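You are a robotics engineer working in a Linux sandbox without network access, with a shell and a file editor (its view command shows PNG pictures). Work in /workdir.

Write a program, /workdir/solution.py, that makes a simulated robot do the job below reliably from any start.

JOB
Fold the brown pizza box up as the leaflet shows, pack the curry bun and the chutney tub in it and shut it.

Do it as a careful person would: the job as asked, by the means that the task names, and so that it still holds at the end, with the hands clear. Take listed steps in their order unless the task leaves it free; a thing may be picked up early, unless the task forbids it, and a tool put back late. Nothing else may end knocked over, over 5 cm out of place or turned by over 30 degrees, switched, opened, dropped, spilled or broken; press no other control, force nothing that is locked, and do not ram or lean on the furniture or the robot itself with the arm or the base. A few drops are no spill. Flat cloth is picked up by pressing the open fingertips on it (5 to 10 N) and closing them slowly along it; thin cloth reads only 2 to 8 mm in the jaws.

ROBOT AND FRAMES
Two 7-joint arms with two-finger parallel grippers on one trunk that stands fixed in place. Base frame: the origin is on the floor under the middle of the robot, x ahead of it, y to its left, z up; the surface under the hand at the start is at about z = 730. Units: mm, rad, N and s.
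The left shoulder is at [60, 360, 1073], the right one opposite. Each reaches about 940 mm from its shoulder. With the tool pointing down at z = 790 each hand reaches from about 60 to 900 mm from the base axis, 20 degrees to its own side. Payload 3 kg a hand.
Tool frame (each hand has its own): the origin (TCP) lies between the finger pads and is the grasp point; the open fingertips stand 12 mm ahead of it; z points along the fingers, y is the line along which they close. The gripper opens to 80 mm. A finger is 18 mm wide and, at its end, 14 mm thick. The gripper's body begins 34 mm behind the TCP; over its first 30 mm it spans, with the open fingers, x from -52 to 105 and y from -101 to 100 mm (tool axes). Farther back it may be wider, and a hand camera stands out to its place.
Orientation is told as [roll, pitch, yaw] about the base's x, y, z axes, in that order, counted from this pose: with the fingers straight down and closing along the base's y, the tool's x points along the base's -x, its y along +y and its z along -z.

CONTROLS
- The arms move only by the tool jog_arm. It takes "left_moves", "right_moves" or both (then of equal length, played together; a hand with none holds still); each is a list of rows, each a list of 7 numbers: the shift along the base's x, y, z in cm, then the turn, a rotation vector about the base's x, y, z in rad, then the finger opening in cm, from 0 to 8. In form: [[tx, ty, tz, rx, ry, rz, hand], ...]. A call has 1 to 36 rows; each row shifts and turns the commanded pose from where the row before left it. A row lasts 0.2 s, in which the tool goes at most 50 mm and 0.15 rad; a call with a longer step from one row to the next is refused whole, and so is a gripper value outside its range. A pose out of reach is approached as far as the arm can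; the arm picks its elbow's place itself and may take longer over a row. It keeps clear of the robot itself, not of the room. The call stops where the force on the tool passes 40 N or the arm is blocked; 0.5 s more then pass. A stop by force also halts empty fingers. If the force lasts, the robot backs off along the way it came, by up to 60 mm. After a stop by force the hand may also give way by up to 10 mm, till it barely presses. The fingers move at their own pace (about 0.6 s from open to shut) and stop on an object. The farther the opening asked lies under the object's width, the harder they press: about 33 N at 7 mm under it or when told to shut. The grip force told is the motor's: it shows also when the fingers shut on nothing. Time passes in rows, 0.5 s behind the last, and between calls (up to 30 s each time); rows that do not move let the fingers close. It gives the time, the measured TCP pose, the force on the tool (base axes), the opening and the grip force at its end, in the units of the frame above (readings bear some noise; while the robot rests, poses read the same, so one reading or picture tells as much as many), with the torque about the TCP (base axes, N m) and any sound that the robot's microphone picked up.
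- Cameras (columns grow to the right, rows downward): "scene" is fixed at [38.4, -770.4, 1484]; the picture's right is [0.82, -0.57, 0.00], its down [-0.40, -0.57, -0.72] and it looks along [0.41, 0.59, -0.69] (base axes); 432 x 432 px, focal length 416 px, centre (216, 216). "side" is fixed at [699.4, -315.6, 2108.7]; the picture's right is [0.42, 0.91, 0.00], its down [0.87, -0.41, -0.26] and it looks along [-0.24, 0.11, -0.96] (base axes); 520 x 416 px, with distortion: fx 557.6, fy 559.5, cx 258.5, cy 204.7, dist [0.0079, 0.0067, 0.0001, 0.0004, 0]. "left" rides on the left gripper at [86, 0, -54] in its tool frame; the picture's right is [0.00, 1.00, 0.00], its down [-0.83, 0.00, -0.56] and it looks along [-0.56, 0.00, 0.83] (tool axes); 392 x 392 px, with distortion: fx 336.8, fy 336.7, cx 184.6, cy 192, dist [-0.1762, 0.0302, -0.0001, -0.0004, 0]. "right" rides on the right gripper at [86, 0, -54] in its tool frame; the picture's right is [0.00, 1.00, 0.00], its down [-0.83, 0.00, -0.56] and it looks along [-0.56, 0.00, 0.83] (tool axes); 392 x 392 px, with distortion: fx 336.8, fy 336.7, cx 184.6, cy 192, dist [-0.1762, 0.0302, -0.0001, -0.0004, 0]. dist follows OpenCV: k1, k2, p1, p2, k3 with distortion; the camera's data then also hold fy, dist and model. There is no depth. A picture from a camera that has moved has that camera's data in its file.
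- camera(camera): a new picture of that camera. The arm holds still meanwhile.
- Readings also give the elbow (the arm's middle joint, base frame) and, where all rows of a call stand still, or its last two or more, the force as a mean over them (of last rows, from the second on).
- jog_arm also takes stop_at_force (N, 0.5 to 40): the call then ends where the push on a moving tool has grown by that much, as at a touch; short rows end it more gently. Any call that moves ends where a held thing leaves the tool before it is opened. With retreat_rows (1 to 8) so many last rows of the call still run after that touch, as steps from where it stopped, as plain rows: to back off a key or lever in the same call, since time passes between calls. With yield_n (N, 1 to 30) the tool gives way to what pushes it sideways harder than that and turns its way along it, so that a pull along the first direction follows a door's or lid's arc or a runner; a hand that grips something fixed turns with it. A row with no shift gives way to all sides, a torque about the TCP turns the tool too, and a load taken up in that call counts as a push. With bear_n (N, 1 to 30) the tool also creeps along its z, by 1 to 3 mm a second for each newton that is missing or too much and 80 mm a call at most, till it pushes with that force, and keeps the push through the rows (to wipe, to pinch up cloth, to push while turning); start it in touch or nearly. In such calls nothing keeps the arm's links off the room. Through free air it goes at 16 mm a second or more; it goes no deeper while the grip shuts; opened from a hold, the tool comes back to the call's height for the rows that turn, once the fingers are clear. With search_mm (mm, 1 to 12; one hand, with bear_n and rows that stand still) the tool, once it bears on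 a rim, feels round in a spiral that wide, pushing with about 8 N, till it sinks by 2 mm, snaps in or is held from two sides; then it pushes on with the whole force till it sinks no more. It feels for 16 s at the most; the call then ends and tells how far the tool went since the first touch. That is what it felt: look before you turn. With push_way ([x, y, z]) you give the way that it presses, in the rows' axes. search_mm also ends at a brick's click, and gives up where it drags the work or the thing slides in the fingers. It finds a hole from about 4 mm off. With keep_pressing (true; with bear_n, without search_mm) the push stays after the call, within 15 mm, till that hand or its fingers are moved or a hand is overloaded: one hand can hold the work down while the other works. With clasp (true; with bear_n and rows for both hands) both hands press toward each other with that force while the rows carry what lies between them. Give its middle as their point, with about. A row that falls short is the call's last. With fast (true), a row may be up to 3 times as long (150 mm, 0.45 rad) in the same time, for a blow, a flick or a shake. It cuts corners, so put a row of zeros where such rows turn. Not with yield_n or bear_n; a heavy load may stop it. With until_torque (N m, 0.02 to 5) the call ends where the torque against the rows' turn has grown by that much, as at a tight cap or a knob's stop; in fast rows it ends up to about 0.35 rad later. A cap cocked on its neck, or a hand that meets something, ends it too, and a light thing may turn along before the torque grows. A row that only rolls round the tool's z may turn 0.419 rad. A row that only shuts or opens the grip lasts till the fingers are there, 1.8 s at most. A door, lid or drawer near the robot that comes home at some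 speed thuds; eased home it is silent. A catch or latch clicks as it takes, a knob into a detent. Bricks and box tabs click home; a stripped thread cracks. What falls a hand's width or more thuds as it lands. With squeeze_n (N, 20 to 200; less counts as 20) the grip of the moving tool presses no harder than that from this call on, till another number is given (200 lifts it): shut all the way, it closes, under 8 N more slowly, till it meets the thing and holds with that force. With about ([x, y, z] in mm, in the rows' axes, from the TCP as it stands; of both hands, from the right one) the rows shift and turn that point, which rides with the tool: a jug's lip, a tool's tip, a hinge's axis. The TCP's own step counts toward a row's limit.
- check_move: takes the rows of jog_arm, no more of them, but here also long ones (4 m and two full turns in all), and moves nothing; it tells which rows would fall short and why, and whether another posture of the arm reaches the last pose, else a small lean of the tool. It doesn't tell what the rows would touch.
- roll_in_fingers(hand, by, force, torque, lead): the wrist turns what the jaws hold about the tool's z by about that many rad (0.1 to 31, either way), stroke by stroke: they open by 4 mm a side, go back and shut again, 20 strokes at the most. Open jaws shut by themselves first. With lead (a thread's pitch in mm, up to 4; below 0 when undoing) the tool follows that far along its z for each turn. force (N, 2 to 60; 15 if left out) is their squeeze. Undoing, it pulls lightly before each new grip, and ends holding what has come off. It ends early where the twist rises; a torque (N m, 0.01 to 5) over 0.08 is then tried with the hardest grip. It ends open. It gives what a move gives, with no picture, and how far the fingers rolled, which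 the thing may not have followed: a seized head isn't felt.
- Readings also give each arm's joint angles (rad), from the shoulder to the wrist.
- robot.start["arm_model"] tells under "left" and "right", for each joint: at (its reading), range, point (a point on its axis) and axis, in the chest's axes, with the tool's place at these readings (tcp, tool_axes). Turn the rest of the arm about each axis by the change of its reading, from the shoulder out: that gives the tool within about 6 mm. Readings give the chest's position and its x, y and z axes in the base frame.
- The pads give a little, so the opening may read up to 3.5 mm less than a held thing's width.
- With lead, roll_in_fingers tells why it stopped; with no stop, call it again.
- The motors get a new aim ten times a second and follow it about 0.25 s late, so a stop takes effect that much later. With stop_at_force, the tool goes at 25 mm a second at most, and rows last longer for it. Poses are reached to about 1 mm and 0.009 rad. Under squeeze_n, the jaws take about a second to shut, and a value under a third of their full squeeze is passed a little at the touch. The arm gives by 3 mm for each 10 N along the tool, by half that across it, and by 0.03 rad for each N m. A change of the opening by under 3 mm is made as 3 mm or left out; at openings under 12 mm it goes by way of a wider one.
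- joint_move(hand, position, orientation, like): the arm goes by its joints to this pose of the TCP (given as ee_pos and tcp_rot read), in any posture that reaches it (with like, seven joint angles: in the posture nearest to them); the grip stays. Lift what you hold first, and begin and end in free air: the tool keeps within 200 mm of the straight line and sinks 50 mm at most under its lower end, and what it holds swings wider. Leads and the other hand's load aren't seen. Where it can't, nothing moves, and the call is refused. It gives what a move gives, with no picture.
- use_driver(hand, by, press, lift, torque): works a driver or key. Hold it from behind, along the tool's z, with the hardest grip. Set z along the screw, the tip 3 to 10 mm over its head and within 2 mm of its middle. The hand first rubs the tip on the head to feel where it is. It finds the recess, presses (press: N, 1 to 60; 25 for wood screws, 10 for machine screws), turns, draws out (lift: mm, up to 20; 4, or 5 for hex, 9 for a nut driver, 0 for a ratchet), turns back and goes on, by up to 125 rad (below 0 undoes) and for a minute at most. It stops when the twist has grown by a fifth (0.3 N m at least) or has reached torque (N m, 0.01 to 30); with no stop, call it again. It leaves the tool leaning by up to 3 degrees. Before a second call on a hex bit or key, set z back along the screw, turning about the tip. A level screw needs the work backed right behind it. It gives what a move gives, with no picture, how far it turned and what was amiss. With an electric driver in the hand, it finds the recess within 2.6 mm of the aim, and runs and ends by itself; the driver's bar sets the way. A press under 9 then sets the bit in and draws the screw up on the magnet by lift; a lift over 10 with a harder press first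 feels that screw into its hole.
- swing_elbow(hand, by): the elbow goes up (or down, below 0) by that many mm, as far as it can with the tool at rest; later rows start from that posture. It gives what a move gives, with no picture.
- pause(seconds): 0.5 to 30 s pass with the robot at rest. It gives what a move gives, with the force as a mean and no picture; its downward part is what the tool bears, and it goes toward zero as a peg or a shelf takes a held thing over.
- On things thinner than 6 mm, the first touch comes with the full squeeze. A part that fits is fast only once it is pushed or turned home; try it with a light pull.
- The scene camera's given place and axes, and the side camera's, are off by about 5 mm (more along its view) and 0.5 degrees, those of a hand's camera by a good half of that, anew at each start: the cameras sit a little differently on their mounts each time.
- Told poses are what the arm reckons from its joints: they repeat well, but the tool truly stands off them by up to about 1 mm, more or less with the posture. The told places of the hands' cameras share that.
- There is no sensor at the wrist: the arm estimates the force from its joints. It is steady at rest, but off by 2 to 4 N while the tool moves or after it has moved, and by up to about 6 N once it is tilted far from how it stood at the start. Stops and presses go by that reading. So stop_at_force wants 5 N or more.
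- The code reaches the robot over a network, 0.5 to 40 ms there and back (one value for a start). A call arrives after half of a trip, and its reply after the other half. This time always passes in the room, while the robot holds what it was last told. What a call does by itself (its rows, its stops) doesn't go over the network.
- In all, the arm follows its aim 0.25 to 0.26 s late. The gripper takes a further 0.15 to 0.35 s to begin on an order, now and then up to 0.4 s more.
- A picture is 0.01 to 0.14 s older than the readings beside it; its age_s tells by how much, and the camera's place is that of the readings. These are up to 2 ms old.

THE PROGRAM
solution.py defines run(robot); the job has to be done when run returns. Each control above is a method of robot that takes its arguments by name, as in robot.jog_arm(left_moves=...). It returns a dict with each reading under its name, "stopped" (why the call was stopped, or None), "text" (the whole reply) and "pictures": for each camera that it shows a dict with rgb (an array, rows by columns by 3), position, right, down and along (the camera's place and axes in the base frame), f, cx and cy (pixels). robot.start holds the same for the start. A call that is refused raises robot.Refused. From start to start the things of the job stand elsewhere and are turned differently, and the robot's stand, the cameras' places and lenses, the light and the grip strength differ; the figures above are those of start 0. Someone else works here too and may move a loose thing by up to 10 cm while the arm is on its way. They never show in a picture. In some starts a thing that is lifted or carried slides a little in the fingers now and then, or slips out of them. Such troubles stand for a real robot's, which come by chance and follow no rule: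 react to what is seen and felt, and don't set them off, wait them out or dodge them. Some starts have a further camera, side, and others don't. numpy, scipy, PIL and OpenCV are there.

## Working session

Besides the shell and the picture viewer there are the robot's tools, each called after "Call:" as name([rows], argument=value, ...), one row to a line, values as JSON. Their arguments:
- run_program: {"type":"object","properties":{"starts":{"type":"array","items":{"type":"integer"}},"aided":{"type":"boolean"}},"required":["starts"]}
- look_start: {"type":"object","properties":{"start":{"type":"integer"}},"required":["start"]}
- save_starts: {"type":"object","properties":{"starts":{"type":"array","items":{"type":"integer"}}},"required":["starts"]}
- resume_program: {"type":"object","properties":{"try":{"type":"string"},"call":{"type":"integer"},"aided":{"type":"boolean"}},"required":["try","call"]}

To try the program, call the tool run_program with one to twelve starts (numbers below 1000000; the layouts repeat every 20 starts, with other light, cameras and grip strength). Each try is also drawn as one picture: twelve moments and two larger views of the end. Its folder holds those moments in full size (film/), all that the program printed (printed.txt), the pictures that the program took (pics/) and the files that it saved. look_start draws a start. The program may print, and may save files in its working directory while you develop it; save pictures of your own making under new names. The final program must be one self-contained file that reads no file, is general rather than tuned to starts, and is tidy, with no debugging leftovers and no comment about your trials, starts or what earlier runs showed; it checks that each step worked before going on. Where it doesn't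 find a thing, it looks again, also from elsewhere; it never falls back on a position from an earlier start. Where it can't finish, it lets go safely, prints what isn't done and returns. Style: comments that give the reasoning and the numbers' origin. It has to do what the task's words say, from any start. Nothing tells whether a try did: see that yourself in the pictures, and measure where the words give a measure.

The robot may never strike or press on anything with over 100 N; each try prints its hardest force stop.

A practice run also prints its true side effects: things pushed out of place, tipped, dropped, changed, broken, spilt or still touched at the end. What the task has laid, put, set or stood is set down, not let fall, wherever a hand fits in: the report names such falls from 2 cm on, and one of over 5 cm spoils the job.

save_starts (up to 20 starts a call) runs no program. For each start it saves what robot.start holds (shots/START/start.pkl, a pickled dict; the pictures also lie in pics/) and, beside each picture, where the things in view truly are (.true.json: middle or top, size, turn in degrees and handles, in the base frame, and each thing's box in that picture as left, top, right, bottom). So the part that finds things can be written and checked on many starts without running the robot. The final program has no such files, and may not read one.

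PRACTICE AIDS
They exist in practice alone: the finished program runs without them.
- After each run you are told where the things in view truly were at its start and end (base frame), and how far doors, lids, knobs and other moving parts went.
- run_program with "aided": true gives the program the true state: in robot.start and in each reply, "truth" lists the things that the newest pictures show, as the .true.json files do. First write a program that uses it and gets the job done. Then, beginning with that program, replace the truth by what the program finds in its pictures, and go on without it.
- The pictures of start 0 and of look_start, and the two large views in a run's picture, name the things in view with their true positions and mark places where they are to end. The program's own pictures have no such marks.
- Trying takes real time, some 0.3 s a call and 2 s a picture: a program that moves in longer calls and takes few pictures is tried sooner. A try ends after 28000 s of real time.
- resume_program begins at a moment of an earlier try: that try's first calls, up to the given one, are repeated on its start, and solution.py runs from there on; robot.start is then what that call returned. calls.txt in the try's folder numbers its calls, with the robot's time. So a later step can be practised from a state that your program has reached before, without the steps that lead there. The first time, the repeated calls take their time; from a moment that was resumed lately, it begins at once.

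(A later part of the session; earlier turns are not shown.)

```bash
cd /workdir && wc -l src/* && cat mk lg && cat src/a_head.py src/b_box.py
```

```text
   51 src/a_head.py
  111 src/b_box.py
  253 src/c_sight.py
   58 src/c_things.py
  148 src/d_hands.py
  681 src/e_job.py
 1302 total
#!/usr/bin/env python3
"""mk final | mk [trust=1] [until=word] [tries=n] [run=057_start4 after=word] [extra=file]"""
import sys, glob, pickle, base64, os
os.chdir('/workdir')
src = ''.join(open(f).read() for f in sorted(glob.glob('src/*.py')))
if sys.argv[1:] != ['final']:
    o = dict(a.split('=') for a in sys.argv[1:])
    src += open('dev/wrap.py').read() + f"TRUST = {o.get('trust', 0)}; UNTIL = {o.get('until', '').replace('_', ' ')!r}; TRIES = {o.get('tries', 0)}\n"
    if 'run' in o:
        d = sorted(glob.glob(f"runs/{o['run']}*"))[0]; f, = glob.glob(f"{d}/state_*{o['after']}*.pkl"); b = open(f, 'rb').read()
        print('resume', d[5:], 'call', pickle.loads(b)['n'])
        src += f'STATE = _pickle.loads(_b64.b64decode({base64.b64encode(b)!r}))\n'
    else: src += 'STATE = None\n'
    src += open('dev/devjob.py').read()
    if 'extra' in o: src += open(o['extra']).read()
open('solution.py', 'w').write(src); compile(src, 'solution.py', 'exec')
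#!/bin/bash
# lg run [pattern]: the log without picture lines and without the resting other hand
d=/workdir/runs/$1; [ -d $d ] || d=$(ls -d /workdir/runs/$1* | tail -1); grep -v " cam " $d/log.txt | grep -E "${2:-.}" | cut -c1-${3:-200}; grep -A12 Traceback $d/printed.txt; true
import math

import cv2
import numpy as np
from scipy.optimize import least_squares
from scipy.spatial.transform import Rotation

TABLE_Z = 730.0        # told by the task
TIP_AHEAD = 12.0       # the fingertips stand this far ahead of the TCP
OPEN = 80.0            # widest opening of the jaws
FINGER_THICK = 14.0    # along the closing line
FINGER_WIDE = 18.0     # across it
LEFT, RIGHT = 'left', 'right'
LOST = 'left the tool'  # words of the stop for a lost load


class Failed(Exception):
    """A step did not come off."""


def cos_sin(degrees):
    return math.cos(math.radians(degrees)), math.sin(math.radians(degrees))


def turn_x(degrees):
    c, s = cos_sin(degrees)
    return np.array([[1, 0, 0], [0, c, -s], [0, s, c]])


def turn_y(degrees):
    c, s = cos_sin(degrees)
    return np.array([[c, 0, s], [0, 1, 0], [-s, 0, c]])


def turn_z(degrees):
    c, s = cos_sin(degrees)
    return np.array([[c, -s, 0], [s, c, 0], [0, 0, 1]])


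def vec(*numbers):
    return np.array(numbers, float)


def unit(vectors):
    return vectors / np.linalg.norm(vectors, axis=-1, keepdims=True)


# Tool axes with the fingers straight down. Turned by a quarter, with its camera toward its own
# shoulder's side, a hand takes only 52 mm of room toward the other one, and its jaws close along u.
DOWN = np.diag([-1.0, 1.0, -1.0])
ACROSS = {LEFT: turn_z(-90) @ DOWN, RIGHT: turn_z(90) @ DOWN}


# --------------------------------------------------------------------------------------- the box
# Box frame: the origin is on the table under the middle of the base, v points to the front wall,
# u to the side that is farther from the robot, w up. Sizes are measured on the flat blank.

CARD = 3.0                      # thickness; the creases turn about the middle of it
BASE_U, BASE_V = 86.4, 91.6     # creases round the base
SIDE_V, SIDE_DEEP = 88.0, 43.4  # half length and depth of a side; the ears hang on its ends
FRONT_EDGE_V = 183.0            # free edge of front wall, wall top and inner wall
LID_V, FLAP_V = -134.6, -307.5  # creases at the two ends of the lid
WING_U, WING_DEEP = 81.8, 35.2
FLAP_DEEP = 34.7
WALL_TOP = 46.6                 # height of the folded front wall
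FAR, NEAR = 1, -1               # sign of u
FRONT, BACK = 1, -1             # sign of v


class Panel:
    """A flat convex piece of the blank. Its first two corners lie on the crease to its parent."""

    def __init__(self, parent, corners):
        self.parent = parent
        corners = np.array(corners, float)
        edges = np.roll(corners, -1, axis=0) - corners
        normals = unit(edges) @ [[0, -1], [1, 0]]
        normals *= np.sign((corners[0] - corners.mean(axis=0)) @ normals[0])
        self.corners, self.normals, self.limits = corners, normals, (corners * normals).sum(axis=1)
        self.pivot = vec(*corners[0], CARD / 2)
        self.axis = np.cross([*-normals[0], 0], [0, 0, 1])
        spots = [(corner + edge * part, normal)
                 for corner, edge, normal, length in zip(corners, edges, normals, np.linalg.norm(edges, axis=1))
                 for part in np.arange(2.5, length - 2, 3) / length]
        self.rim, self.outward = (np.array(column) for column in zip(*spots))


def _panels():
    def strip(u0, v0, u1, v1):
        return [(-u0, v0), (u0, v0), (u1, v1), (-u1, v1)]

    panels = {'base': Panel(None, strip(BASE_U, -BASE_V, BASE_U, BASE_V)),
              'front wall': Panel('base', strip(87.8, BASE_V, 87.8, 134.7)),
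              'wall top': Panel('front wall', strip(85.5, 134.7, 85.5, 141.6)),
              'inner wall': Panel('wall top', strip(84.3, 141.6, 81.4, FRONT_EDGE_V)),
              'back wall': Panel('base', strip(87.8, -BASE_V, 87.8, LID_V)),
              'lid': Panel('back wall', strip(82.4, LID_V, 82.4, FLAP_V)),
              'flap': Panel('lid', strip(77.2, FLAP_V, 65.2, FLAP_V - FLAP_DEEP))}
    side, wing = BASE_U + SIDE_DEEP, WING_U + WING_DEEP
    for sign in (FAR, NEAR):
        def mirrored(*corners):
            return [(sign * u, v) for u, v in corners]

        panels['side', sign] = Panel('base', mirrored(
            (BASE_U, -SIDE_V), (BASE_U, SIDE_V), (side, SIDE_V), (side, -SIDE_V)))
        panels['tab', sign] = Panel('inner wall', mirrored(
            (32, FRONT_EDGE_V), (64, FRONT_EDGE_V), (63, 185.9), (33, 185.9)))
        panels['wing', sign] = Panel('lid', mirrored(
            (WING_U, -301.6), (WING_U, -139.8), (94.5, -144.9), (105, -156), (wing, -178), (wing, -287.2)))
        for end, tip in ((FRONT, 144.7), (BACK, 138.6)):
            panels['ear', sign, end] = Panel(('side', sign), mirrored(
                (89.3, end * SIDE_V), (127.8, end * SIDE_V), (127.8, end * (tip - 20)), (117.8, end * tip),
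                (89.3, end * tip)))
    return panels


PANELS = _panels()


class Box:
    """Where the box lies ('x', 'y', 'yaw') and how far each panel is folded up, in degrees."""

    PLACE = ('x', 'y', 'yaw')

    def __init__(self, values=()):
        self.values = {**dict.fromkeys((*self.PLACE, *PANELS), 0.0), **dict(values)}

    def __getitem__(self, name):
        return self.values[name]

    def but(self, changes):
        return Box({**self.values, **dict(changes)})

    @property
    def place(self):
        return vec(*(self[name] for name in self.PLACE))

    def frames(self):
        """For each panel the turn and shift that take it from the flat blank to the base frame."""
        frames = {'base': (turn_z(self['yaw']), vec(self['x'], self['y'], TABLE_Z))}
        for name, panel in PANELS.items():
            if panel.parent:
                turn, shift = frames[panel.parent]
                fold = cv2.Rodrigues(panel.axis * math.radians(self[name]))[0]
                frames[name] = turn @ fold, shift + turn @ (panel.pivot - fold @ panel.pivot)
        return frames

    def faces(self, eye):
        """For each panel: its frame, the eye in that frame and the height of the face seen from there."""
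        for name, (turn, shift) in self.frames().items():
            own_eye = turn.T @ (eye - shift)
            yield name, turn, shift, own_eye, CARD * (own_eye[2] > CARD / 2)

    def covers(self, eye, rays):
        """Which of the rays meet a face of the card."""
        hit = np.zeros(len(rays), bool)
        for name, turn, _, own_eye, height in self.faces(eye):
            own_rays = rays @ turn
            reach = (height - own_eye[2]) / (own_rays[:, 2] + 1e-12)
            spots = own_eye[:2] + reach[:, None] * own_rays[:, :2]
            hit |= (reach > 0) & (spots @ PANELS[name].normals.T <= PANELS[name].limits).all(axis=1)
        return hit
```

```bash
cd /workdir && cat src/d_hands.py
```

```text
# ---------------------------------------------------------------------------------------- moving

class Hands:
    """Moves the hands. Places are those of the fingertips' middle, in the frame last set."""

    # Joint angles with the elbows swung out (about 35 and 55 degrees), which keeps the wrists apart.
    POSTURE = {LEFT: [-0.28, 0.68, 1.15, 2.13, -0.83, 0.89, -0.2],
               RIGHT: [1.68, -0.96, -1.52, 2.63, -1.2, 1.07, -0.47]}
    SHOULDER = {LEFT: vec(60, 360), RIGHT: vec(60, -360)}
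    ROWS_A_CALL = 36
    ROW_TURN = 0.13        # rad, under the 0.15 allowed

    def __init__(self, robot):
        self.robot = robot
        self.reading = robot.start
        self.aim = {hand: self.pose(hand) for hand in (LEFT, RIGHT)}
        self.grip = {LEFT: OPEN, RIGHT: OPEN}
        self.clicks = 0
        self.set_frame(0, 0, 0)

    def set_frame(self, x, y, yaw):
        self.origin, self.axes = vec(x, y, TABLE_Z), turn_z(yaw)

    def pose(self, hand):
        """Measured TCP and tool axes in the base frame."""
        turn = Rotation.from_euler('xyz', self.reading[hand + '_tcp_rot']).as_matrix()
        return vec(*self.reading[hand + '_ee_pos']), turn @ DOWN

    def _tip_of(self, tcp, tool):
        return self.axes.T @ (tcp + TIP_AHEAD * tool[:, 2] - self.origin)

    def tip(self, hand):
        return self._tip_of(*self.pose(hand))

    def aimed_tip(self, hand):
        return self._tip_of(*self.aim[hand])

    def aimed_tool(self, hand):
        return self.axes.T @ self.aim[hand][1]

    def force(self, hand):
        return self.axes.T @ vec(*self.reading[hand + '_contact_force'])

    def opening(self, hand):
        return self.reading[hand + '_opening']

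    def grip_force(self, hand):
        return self.reading[hand + '_grip_force']

    def reachable(self, hand, tip, spare=0):
        """The nearest place at that height which the arm reaches with the fingers down. The higher the
        hand, the sooner the elbow is fully bent; with some mm to spare it is not driven toward the other arm."""
        away = (self.origin + self.axes @ vec(*tip))[:2] - self.SHOULDER[hand]
        distance = np.linalg.norm(away)
        change = np.clip(distance, np.interp(tip[2], (10, 75, 170), (245, 305, 320)) + spare, 795) - distance
        return vec(*tip) + self.axes.T @ vec(*unit(away), 0) * change

    def _placed(self, tip, tool):
        tool = self.axes @ tool
        return self.origin + self.axes @ vec(*tip) - TIP_AHEAD * tool[:, 2], tool

    def _rows(self, hand, stops, tool, grip, step, least=1):
        """Rows through the stops: each a place, or a pair of a place and tool axes. grip may be one for each."""
        tool = self.aimed_tool(hand) if tool is None else tool
        grip = self.grip[hand] if grip is None else grip
        rows, (tcp, axes) = [], self.aim[hand]
        for stop, opening in zip(stops, np.broadcast_to(grip, len(stops))):
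            to_tcp, to_axes = self._placed(*stop) if len(stop) == 2 else self._placed(stop, tool)
            shift, turn = to_tcp - tcp, Rotation.from_matrix(to_axes @ axes.T).as_rotvec()
            count = max(least, math.ceil(np.linalg.norm(shift) / step), math.ceil(np.linalg.norm(turn) / self.ROW_TURN))
            rows += [[float(n) for n in (*shift / count / 10, *turn / count, opening / 10)]] * count
            tcp, axes = to_tcp, to_axes
        return rows

    def _play(self, rows, **options):
        length = max(map(len, rows.values()))
        rows = {hand: own + [[0.0] * 6 + own[-1][6:]] * (length - len(own)) for hand, own in rows.items()}
        for first in range(0, length, self.ROWS_A_CALL):
            part = {hand: own[first:first + self.ROWS_A_CALL] for hand, own in rows.items()}
            self.reading = self.robot.jog_arm(**{hand + '_moves': own for hand, own in part.items()}, **options)
            self.clicks += self.reading['text'].count('click')
            for hand, own in part.items():
                tcp, axes = self.aim[hand]
                for row in own:
                    tcp, axes = tcp + 10 * vec(*row[:3]), Rotation.from_rotvec(row[3:6]).as_matrix() @ axes
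                self.aim[hand], self.grip[hand] = (tcp, axes), 10 * own[-1][6]
            short = [f'{key}: {text}' for key, text in self.reading.items() if 'out of reach' in key]
            if self.reading['stopped'] or short:
                self.aim = {hand: self.pose(hand) for hand in self.aim}
                raise Failed(short[0] if short else self.reading['stopped'])

    def go(self, hand, *stops, tool=None, grip=None, step=40, **options):
        """Through the stops, at most step mm a row."""
        self._play({hand: self._rows(hand, stops, tool, grip, step)}, **options)

    def fly(self, hand, *stops, **options):
        """A move that ends in free air. The arm settles about 1 mm off its aim; taking the measured
        pose as the aim makes the next move correct that."""
        self.go(hand, *stops, **options)
        self.aim[hand] = self.pose(hand)

    def fly_both(self, left, right, grip=None):
        """Each hand to one stop, in step with the other, so that they keep their distance on the way."""
        stops = {LEFT: [left], RIGHT: [right]}
        count = max(len(self._rows(hand, stops[hand], None, grip, 40)) for hand in stops)
        self._play({hand: self._rows(hand, stops[hand], None, grip, 40, count) for hand in stops})
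        self.aim = {hand: self.pose(hand) for hand in self.aim}

    def shift(self, hand, *by, **options):
        self.go(hand, self.aimed_tip(hand) + by, **options)

    def jaws(self, hand, grip, rows=3, **options):
        """A light touch that ends while the jaws move stops the call as a lost load; they go on regardless."""
        try:
            self.go(hand, *[self.aimed_tip(hand)] * rows, grip=grip, **options)
        except Failed as trouble:
            if LOST not in str(trouble):
                raise

    def press(self, hand, force):
        """From a light touch, bears down till the hand pushes with that force. Gives the force reached."""
        for _ in range(4):
            missing = force - self.force(hand)[2]
            if missing > 2:
                self.shift(hand, 0, 0, -missing / 3.3, step=2)      # the arm gives 3 mm or more for 10 N
        return self.force(hand)[2]

    def touch_down(self, hand):
        """Lowers the hand slowly till it meets something; gives the fingertips' height there."""
        try:
            self.shift(hand, 0, 0, -4 - self.tip(hand)[2], step=2.5, stop_at_force=6)
        except Failed:
            pass
        return self.tip(hand)[2]

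    def wait(self, seconds):
        self.reading = self.robot.pause(seconds=seconds)

    def take_posture(self, hand, tip, tool):
        tcp, axes = self._placed(tip, tool)
        angles = Rotation.from_matrix(axes @ DOWN.T).as_euler('xyz')
        self.reading = self.robot.joint_move(hand=hand, position=tcp.tolist(), orientation=angles.tolist(),
                                             like=self.POSTURE[hand])
        self.aim[hand] = self.pose(hand)
        if self.reading['stopped']:
            raise Failed(self.reading['stopped'])
```

```bash
cd /workdir && sed -n 1,330p src/e_job.py
```

```text
class Edge:
    """The free edge of a panel, and the hand that works on it with its jaws closing across the crease."""

    def __init__(self, panel, hand, crease, outward, depth):
        self.panel, self.hand, self.depth = panel, hand, depth
        self.crease, self.outward = vec(*crease, 0), vec(*outward, 0)
        self.upright = ACROSS[hand] if outward[0] else DOWN

    def at(self, out, up):
        """The place so far out from the crease and up from the table."""
        return self.crease + out * self.outward + vec(0, 0, up)

    def rolled(self, degrees):
        """Tool axes with the outer finger raised."""
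        return cv2.Rodrigues(np.cross(self.outward, (0, 0, 1)) * math.radians(degrees))[0] @ self.upright

    def hook(self, out, up):
        """The open hand with the inner corner of its outer finger there, rolled to keep the other off the card."""
        return self.at(out - 39.5, up + 2.3), self.rolled(-2.5)

    def span(self, out, up, opening, down):
        """The hand with that corner there and its inner finger on the card, aimed down mm lower to press. The
        wrist gives by 2 degrees under that press."""
        roll = math.degrees(math.asin((up - CARD) / (opening + FINGER_THICK)))
        c, s = cos_sin(roll)
        return self.at(out - c * opening / 2, up - s * opening / 2 - down), self.rolled(roll + np.clip(up / 2.5, 0, 2))

    def against(self, angle, overlap=0.0):
        """Out and up for that corner when the panel stands at the angle and the finger reaches overlap mm past its
        edge: at first the edge lies on the finger's pad, from 110 degrees on the corner on the panel's face."""
        c, s = cos_sin(angle)
        pad_c, pad_s = cos_sin(max(angle, 90 + angle / 5.5))
        return vec(self.depth * c + CARD / 2 * s - overlap * pad_c, self.depth * s + CARD / 2 * (1 - c) - overlap * pad_s)


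def on_lid(back_wall, lid, along, u=0.0, inside=0.0):
    """A place on the lid's outer face, along mm from its crease, with back wall and lid at these angles."""
    turn, shift = Box({'back wall': back_wall, 'lid': lid}).frames()['lid']
    return turn @ vec(u, LID_V - along, inside) + shift - vec(0, 0, TABLE_Z)


def check(condition, trouble):
    if not condition:
        raise Failed(trouble)


# --------------------------------------------------------------------------------------- the job

class Job:
    TRIES = 4
    HOME = {LEFT: (470, 60, 200), RIGHT: (470, -480, 200)}      # free air with room for a joint move
    BEST_SPOT = vec(450, -135)      # both hands reach all of the blank here
    VIEW_HEIGHT = 170               # from here a camera takes in the blank's whole width

    def __init__(self, robot):
        self.robot = robot
        self.hands = Hands(robot)
        self.cameras = {LEFT: Camera(), RIGHT: Camera()}
        self.box = Box()
        self.clutter = self.table_edge = None
        self.last_seen = {}     # of bun and tub
        self.held = None        # hand and v at which the box is pressed down

    def steps(self):
        return [('find the blank', self.survey),
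                ('fold the near side up', lambda: self.fold_side(NEAR)),
                ('move the blank to free room', lambda: self.move_box(215)),
                ('fold the far side up', lambda: self.fold_side(FAR)),
                ('fold the back ears in', lambda: self.fold_ears(BACK, 150)),
                ('fold the front ears in', lambda: self.fold_ears(FRONT, 105)),
                ('fold the front wall up', self.fold_front_wall),
                ('lock the inner wall', self.lock_inner_wall),
                ('move the tray within reach', self.move_tray),
                ('set the back ears', lambda: self.fold_ears(BACK, 165, dwell=8)),
                ('fold the near wing', lambda: self.fold_wing(NEAR)),
                ('fold the far wing', lambda: self.fold_wing(FAR)),
                ('fold the flap', self.fold_flap),
                ('raise back wall and lid', self.raise_lid),
                ('pack the curry bun', lambda: self.pack(BUN)),
                ('pack the chutney tub', lambda: self.pack(TUB)),
                ('shut the box', self.shut)]

    def work(self):
        steps = self.steps()
        for done, (name, step) in enumerate(steps):
            if not self.attempt(name, step):
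                print('Not done:', '; '.join(name for name, _ in steps[done:]))
                return
        print('The box is folded, packed and shut.')

    def attempt(self, name, step):
        for tried in range(self.TRIES):
            try:
                if tried:
                    self.find_again()
                step()
                return True
            except (Failed, self.robot.Refused) as trouble:
                print(f'Could not {name}: {trouble}')
                self.let_go()
        return False

    def let_go(self):
        """Opens jaws that hold something and lifts both hands off the work."""
        self.held = None
        for hand in (LEFT, RIGHT):
            try:
                if self.hands.opening(hand) > 1.5:
                    self.hands.jaws(hand, OPEN)
                u, v, w = self.hands.tip(hand)
                self.hands.fly(hand, self.hands.reachable(hand, (u, v, max(w, 110))), step=20)
            except (Failed, self.robot.Refused) as trouble:
                print(f'The {hand} hand could not draw back: {trouble}')

    # ---- looking

    def picture(self, hand):
        data = self.robot.camera(camera=hand)['pictures'][hand]
        return Picture(self.cameras[hand], data, [
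            (*self.hands.pose(each), hand_blocks(self.hands.opening(each), each == hand)) for each in (LEFT, RIGHT)])

    def believe(self, box):
        self.box = box
        self.hands.set_frame(*box.place)

    def fit(self, box, pictures, changed=None):
        """changed gives panels with the range of angles they may stand at; other folded ones may have crept.
        The place is fitted first, or a small shift of the box is taken for a large turn of a panel."""
        changed = changed or {}
        choices = [[{name: angle} for angle in range(low, high + 1, 4)] for name, (low, high) in changed.items()]
        loose = {'x': 6, 'y': 6, 'yaw': 2}
        box, _ = fit_box(sweep(box, pictures, choices), pictures, loose, reaches=(16, 8))
        loose.update({name: 10 if name in changed else 3 for name in PANELS if name in changed or box[name]})
        box, share = fit_box(sweep(box, pictures, choices), pictures, loose, reaches=(8, 4, 3))
        check(share > 0.35, 'the box is not seen where it was')
        self.believe(box)

    def look(self, hands, changed=None):
        self.fit(self.box, [self.picture(hand) for hand in hands], changed)

    def view(self, hand, v, height=VIEW_HEIGHT, u=0):
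        return self.hands.reachable(hand, (u, v, height), spare=30), ACROSS[hand]

    def look_from(self, hand, v, changed=None, u=0):
        """From over the middle, a side or wing at 50 degrees has the outline of a flat one; from over its crease
        it has not."""
        self.hands.fly(hand, self.view(hand, v, u=u), grip=OPEN)
        self.look([hand], changed)

    def go_home(self):
        self.hands.set_frame(0, 0, 0)
        for hand in (RIGHT, LEFT):
            x, y, height = self.hands.tip(hand)
            if height < 200:
                self.hands.fly(hand, self.hands.reachable(hand, (x, y, 230)))
            self.hands.take_posture(hand, self.HOME[hand], ACROSS[hand])
        self.hands.set_frame(*self.box.place)

    def survey(self):
        """Finds the blank, the things and free room from high up, and learns the cameras' true places from
        the blank's outline seen from several sides."""
        hands, pictures = self.hands, []
        hands.set_frame(0, 0, 0)
        tool = turn_y(24) @ DOWN        # the cameras then look nearly straight down
        for left_y, right_y in ((300, -90), (60, -370)):
            hands.fly_both(((430, left_y, 320), tool), ((430, right_y, 320), tool), grip=OPEN)
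            pictures += [self.picture(LEFT), self.picture(RIGHT)]
        box, share = fit_box(TopView(pictures).find_box(Box()), pictures, {'x': 20, 'y': 20, 'yaw': 5})
        check(share > 0.2, 'no blank is in view')
        for thing in (BUN, TUB):
            self.last_seen[thing] = next((place for place in map(thing.find, pictures) if place is not None), None)

        self.believe(box)
        self.go_home()
        views = []
        for left_v, right_v, height in ((110, -130, self.VIEW_HEIGHT), (150, -240, 100)):
            hands.fly_both(self.view(LEFT, left_v, height), self.view(RIGHT, right_v, height))
            views += [self.picture(LEFT), self.picture(RIGHT)]
        box, share = fit_box(box, pictures + views, {'x': 20, 'y': 20, 'yaw': 5}, list(self.cameras.values()))
        check(share > 0.45, 'the blank is not seen alike from all sides')
        self.believe(box)
        top = TopView(pictures)
        self.clutter, self.table_edge = top.clutter(box), top.table_edge()

    def free_spot(self, front_room):
        """The place for the box, squared up to the robot, that leaves the hands room all round it."""
        def cost(spot):
            low, high = spot + (-150, -375), spot + (170, front_room)
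            intrusion = np.minimum(self.clutter - low, high - self.clutter).min(axis=1)
            return 20 * intrusion.max(initial=0) + np.linalg.norm(spot - self.BEST_SPOT)

        return min((vec(x, y) for x in np.arange(max(self.table_edge + 105, 380), 540, 5) for y in range(-270, -110, 5)),
                   key=cost)

    def find_again(self):
        """After a mishap: looks from both ends for the box as it was last folded."""
        if self.clutter is None:
            return
        self.go_home()
        self.hands.fly_both(self.view(LEFT, 150, 240), self.view(RIGHT, -230, 240), grip=OPEN)
        pictures, box = [self.picture(LEFT), self.picture(RIGHT)], self.box
        for reach in (120, 40, 15):
            choices = [[{name: box[name] + scale * by} for by in np.linspace(-reach, reach, 17)]
                       for name, scale in (('x', 1), ('y', 1), ('yaw', 0.3))]
            box = sweep(box, pictures, choices + [self.lid_choice()])
        self.fit(box, pictures)

    def lid_choice(self):
        """How back wall and lid may stand: once the flap is folded, anyhow."""
        if not self.box['flap']:
            return [{}]
        return [{'back wall': wall, 'lid': lid} for wall in range(0, 91, 6) for lid in range(0, wall + 7, 6)]

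    # ---- holding and moving the box

    def descend(self, hand, tip, tool):
        """Brings the open hand down from over the walls to the place."""
        self.hands.fly(hand, *[self.hands.reachable(hand, (*tip[:2], w)) for w in (75, 48) if w > tip[2]], tip,
                       tool=tool, grip=OPEN, step=30)

    def rise(self, hand):
        """Takes the hand up over the walls."""
        u, v, w = self.hands.aimed_tip(hand)
        self.hands.fly(hand, *[self.hands.reachable(hand, (u, v, max(w, height))) for height in (48, 75)], step=25)

    def release(self):
        if self.held:
            hand, v = self.held
            self.held = None
            self.hands.fly(hand, self.hands.reachable(hand, (self.hands.aimed_tip(hand)[0], v, 70)))

    def stand_by(self, hand, v, other_v):
        """Brings one hand over the place where it will hold, the other over its work, and looks at the box."""
        other = LEFT if hand == RIGHT else RIGHT
        self.release()
        stops = {hand: self.view(hand, v, 90), other: self.view(other, other_v)}
        self.hands.fly_both(stops[LEFT], stops[RIGHT], grip=OPEN)
        self.look([other, hand])

    def hold(self, hand, v, other_v, force=24):
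        """Presses the card onto the table with the open fingers, while the other hand waits at other_v."""
        if self.held != (hand, v):
            self.stand_by(hand, v, other_v)
            u = np.clip(self.view(hand, v, 90)[0][0], 0, 22)        # farther out where the arm is cramped
            self.hands.fly(hand, (u, v, 12), tool=ACROSS[hand], step=30)
            self.hands.go(hand, (u, v, 4), (u, v, 1), step=2)
            self.held = hand, v
            check(self.hands.press(hand, force) > force / 2, 'the holding hand meets nothing')

    def pinch_side(self, hand, sign, v, tool):
        """Takes a side between the jaws, which sets it upright."""
        hands = self.hands
        hands.fly(hand, *[hands.reachable(hand, (sign * 92, v, w)) for w in (75, 48)], (sign * 92, v, 14),
                  tool=tool, grip=OPEN, step=25)
        hands.go(hand, (sign * 92, v, 9), (sign * BASE_U, v, 9), step=3)
        hands.jaws(hand, 0, rows=5, squeeze_n=35)
        check(1 < hands.opening(hand) < 8, 'the side is not between the jaws')

    def unpinch(self, hand):
        self.hands.jaws(hand, OPEN)
        u, v, _ = self.hands.aimed_tip(hand)
        self.hands.fly(hand, *[self.hands.reachable(hand, (u, v, w)) for w in (48, 75)])

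    def move_box(self, front_room):
        """Slides the box to a free spot by its near side."""
        hands, goal = self.hands, vec(*self.free_spot(front_room), 0)
        for _ in range(self.TRIES):
            if (np.abs(self.box.place - goal) < (12, 15, 3)).all():
                return
            self.release()
            hands.set_frame(0, 0, 0)
            hands.fly(RIGHT, (470, -530, 170), tool=ACROSS[RIGHT])
            hands.set_frame(*self.box.place)
            self.look_from(LEFT, 60)
            self.pinch_side(LEFT, NEAR, 0, ACROSS[LEFT])
            start = self.box.place
            hands.set_frame(0, 0, 0)
            hands.go(LEFT, *[(turn_z(yaw) @ vec(-BASE_U, 0, 9) + (x, y, 0), turn_z(yaw) @ ACROSS[LEFT])
                             for x, y, yaw in np.linspace(start, goal, 13)[1:]], step=15)
            self.believe(self.box.but(zip(Box.PLACE, goal)))
            self.unpinch(LEFT)
            hands.fly_both(self.view(LEFT, 110), self.view(RIGHT, -130))
            self.look([LEFT, RIGHT])
        raise Failed('the box does not follow the hand')

    def move_tray(self):
        """With the front folded up, the tray can come nearer to the left hand, which has to reach the lid."""
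        if np.linalg.norm(self.box.place[:2] + (0, -187) - Hands.SHOULDER[LEFT]) > 792 or abs(self.box['yaw']) > 5:
            self.move_box(115)

    # ---- folding

    def set_beside(self, edge, push):
        """Stands the outer finger on the table beside a flat panel and slides it push mm against the cut edge.
        Gives how much higher than reckoned the table is there."""
        hands, hand, depth = self.hands, edge.hand, edge.depth
        self.descend(hand, *edge.hook(depth + 7, 8))
        hands.go(hand, *[edge.hook(depth + 6, up) for up in (2.5, *np.arange(1.6, -2.1, -0.9))], step=3)
        level = np.clip(hands.tip(hand)[2] - edge.hook(0, 0)[0][2], -1, 1)
        hands.go(hand, edge.hook(depth + 6, level + 0.7), edge.hook(depth - push, level + 0.7), step=2.5)
        return level

    def press_card(self, edge, out, up, force):
        """Lowers the open hand till its inner finger presses on the card; gives how far under that it is aimed."""
        self.hands.go(edge.hand, edge.span(out, up, OPEN, 2), step=2)
        self.hands.press(edge.hand, force)
        return edge.span(out, up, OPEN, 0)[0][2] - self.hands.aimed_tip(edge.hand)[2]

    def pinch_up(self, edge):
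        """The inner finger presses on the card while the jaws keep closing: its friction presses the outer one
        against the edge, and as the hand rolls, that takes the edge up to 30 degrees. Tells whether it held on."""
        hands, hand = self.hands, edge.hand
        self.set_beside(edge, 2)
        down = self.press_card(edge, edge.depth, 0, 22)     # gives 13 N on the edge; the crease needs 5 to 7 N of lift
        angles = (0, 0, 0, *np.linspace(0, 30, 8)[1:])
        grips = 76.5 - 3.1 * np.arange(len(angles))     # the jaws ignore steps under 3 mm, and lag by about 7
        try:
            hands.go(hand, *[edge.span(*edge.against(angle), min(grip + 7, OPEN), down + angle / 24)
                             for angle, grip in zip(angles, grips)], grip=grips, squeeze_n=200)
            held = hands.grip_force(hand) > 3
        except Failed:      # a slip may stop the call
            held = False
        if held:
            tip, tool = edge.span(*edge.against(20), grips[-1] + 4, down)
            hands.go(hand, (tip, tool), (tip + (0, 0, down + 2), tool), (tip + (0, 0, down + 4) + 7 * edge.outward, tool),
                     step=2.5)
        else:
            hands.shift(hand, 0, 0, down + 6, step=6)
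```

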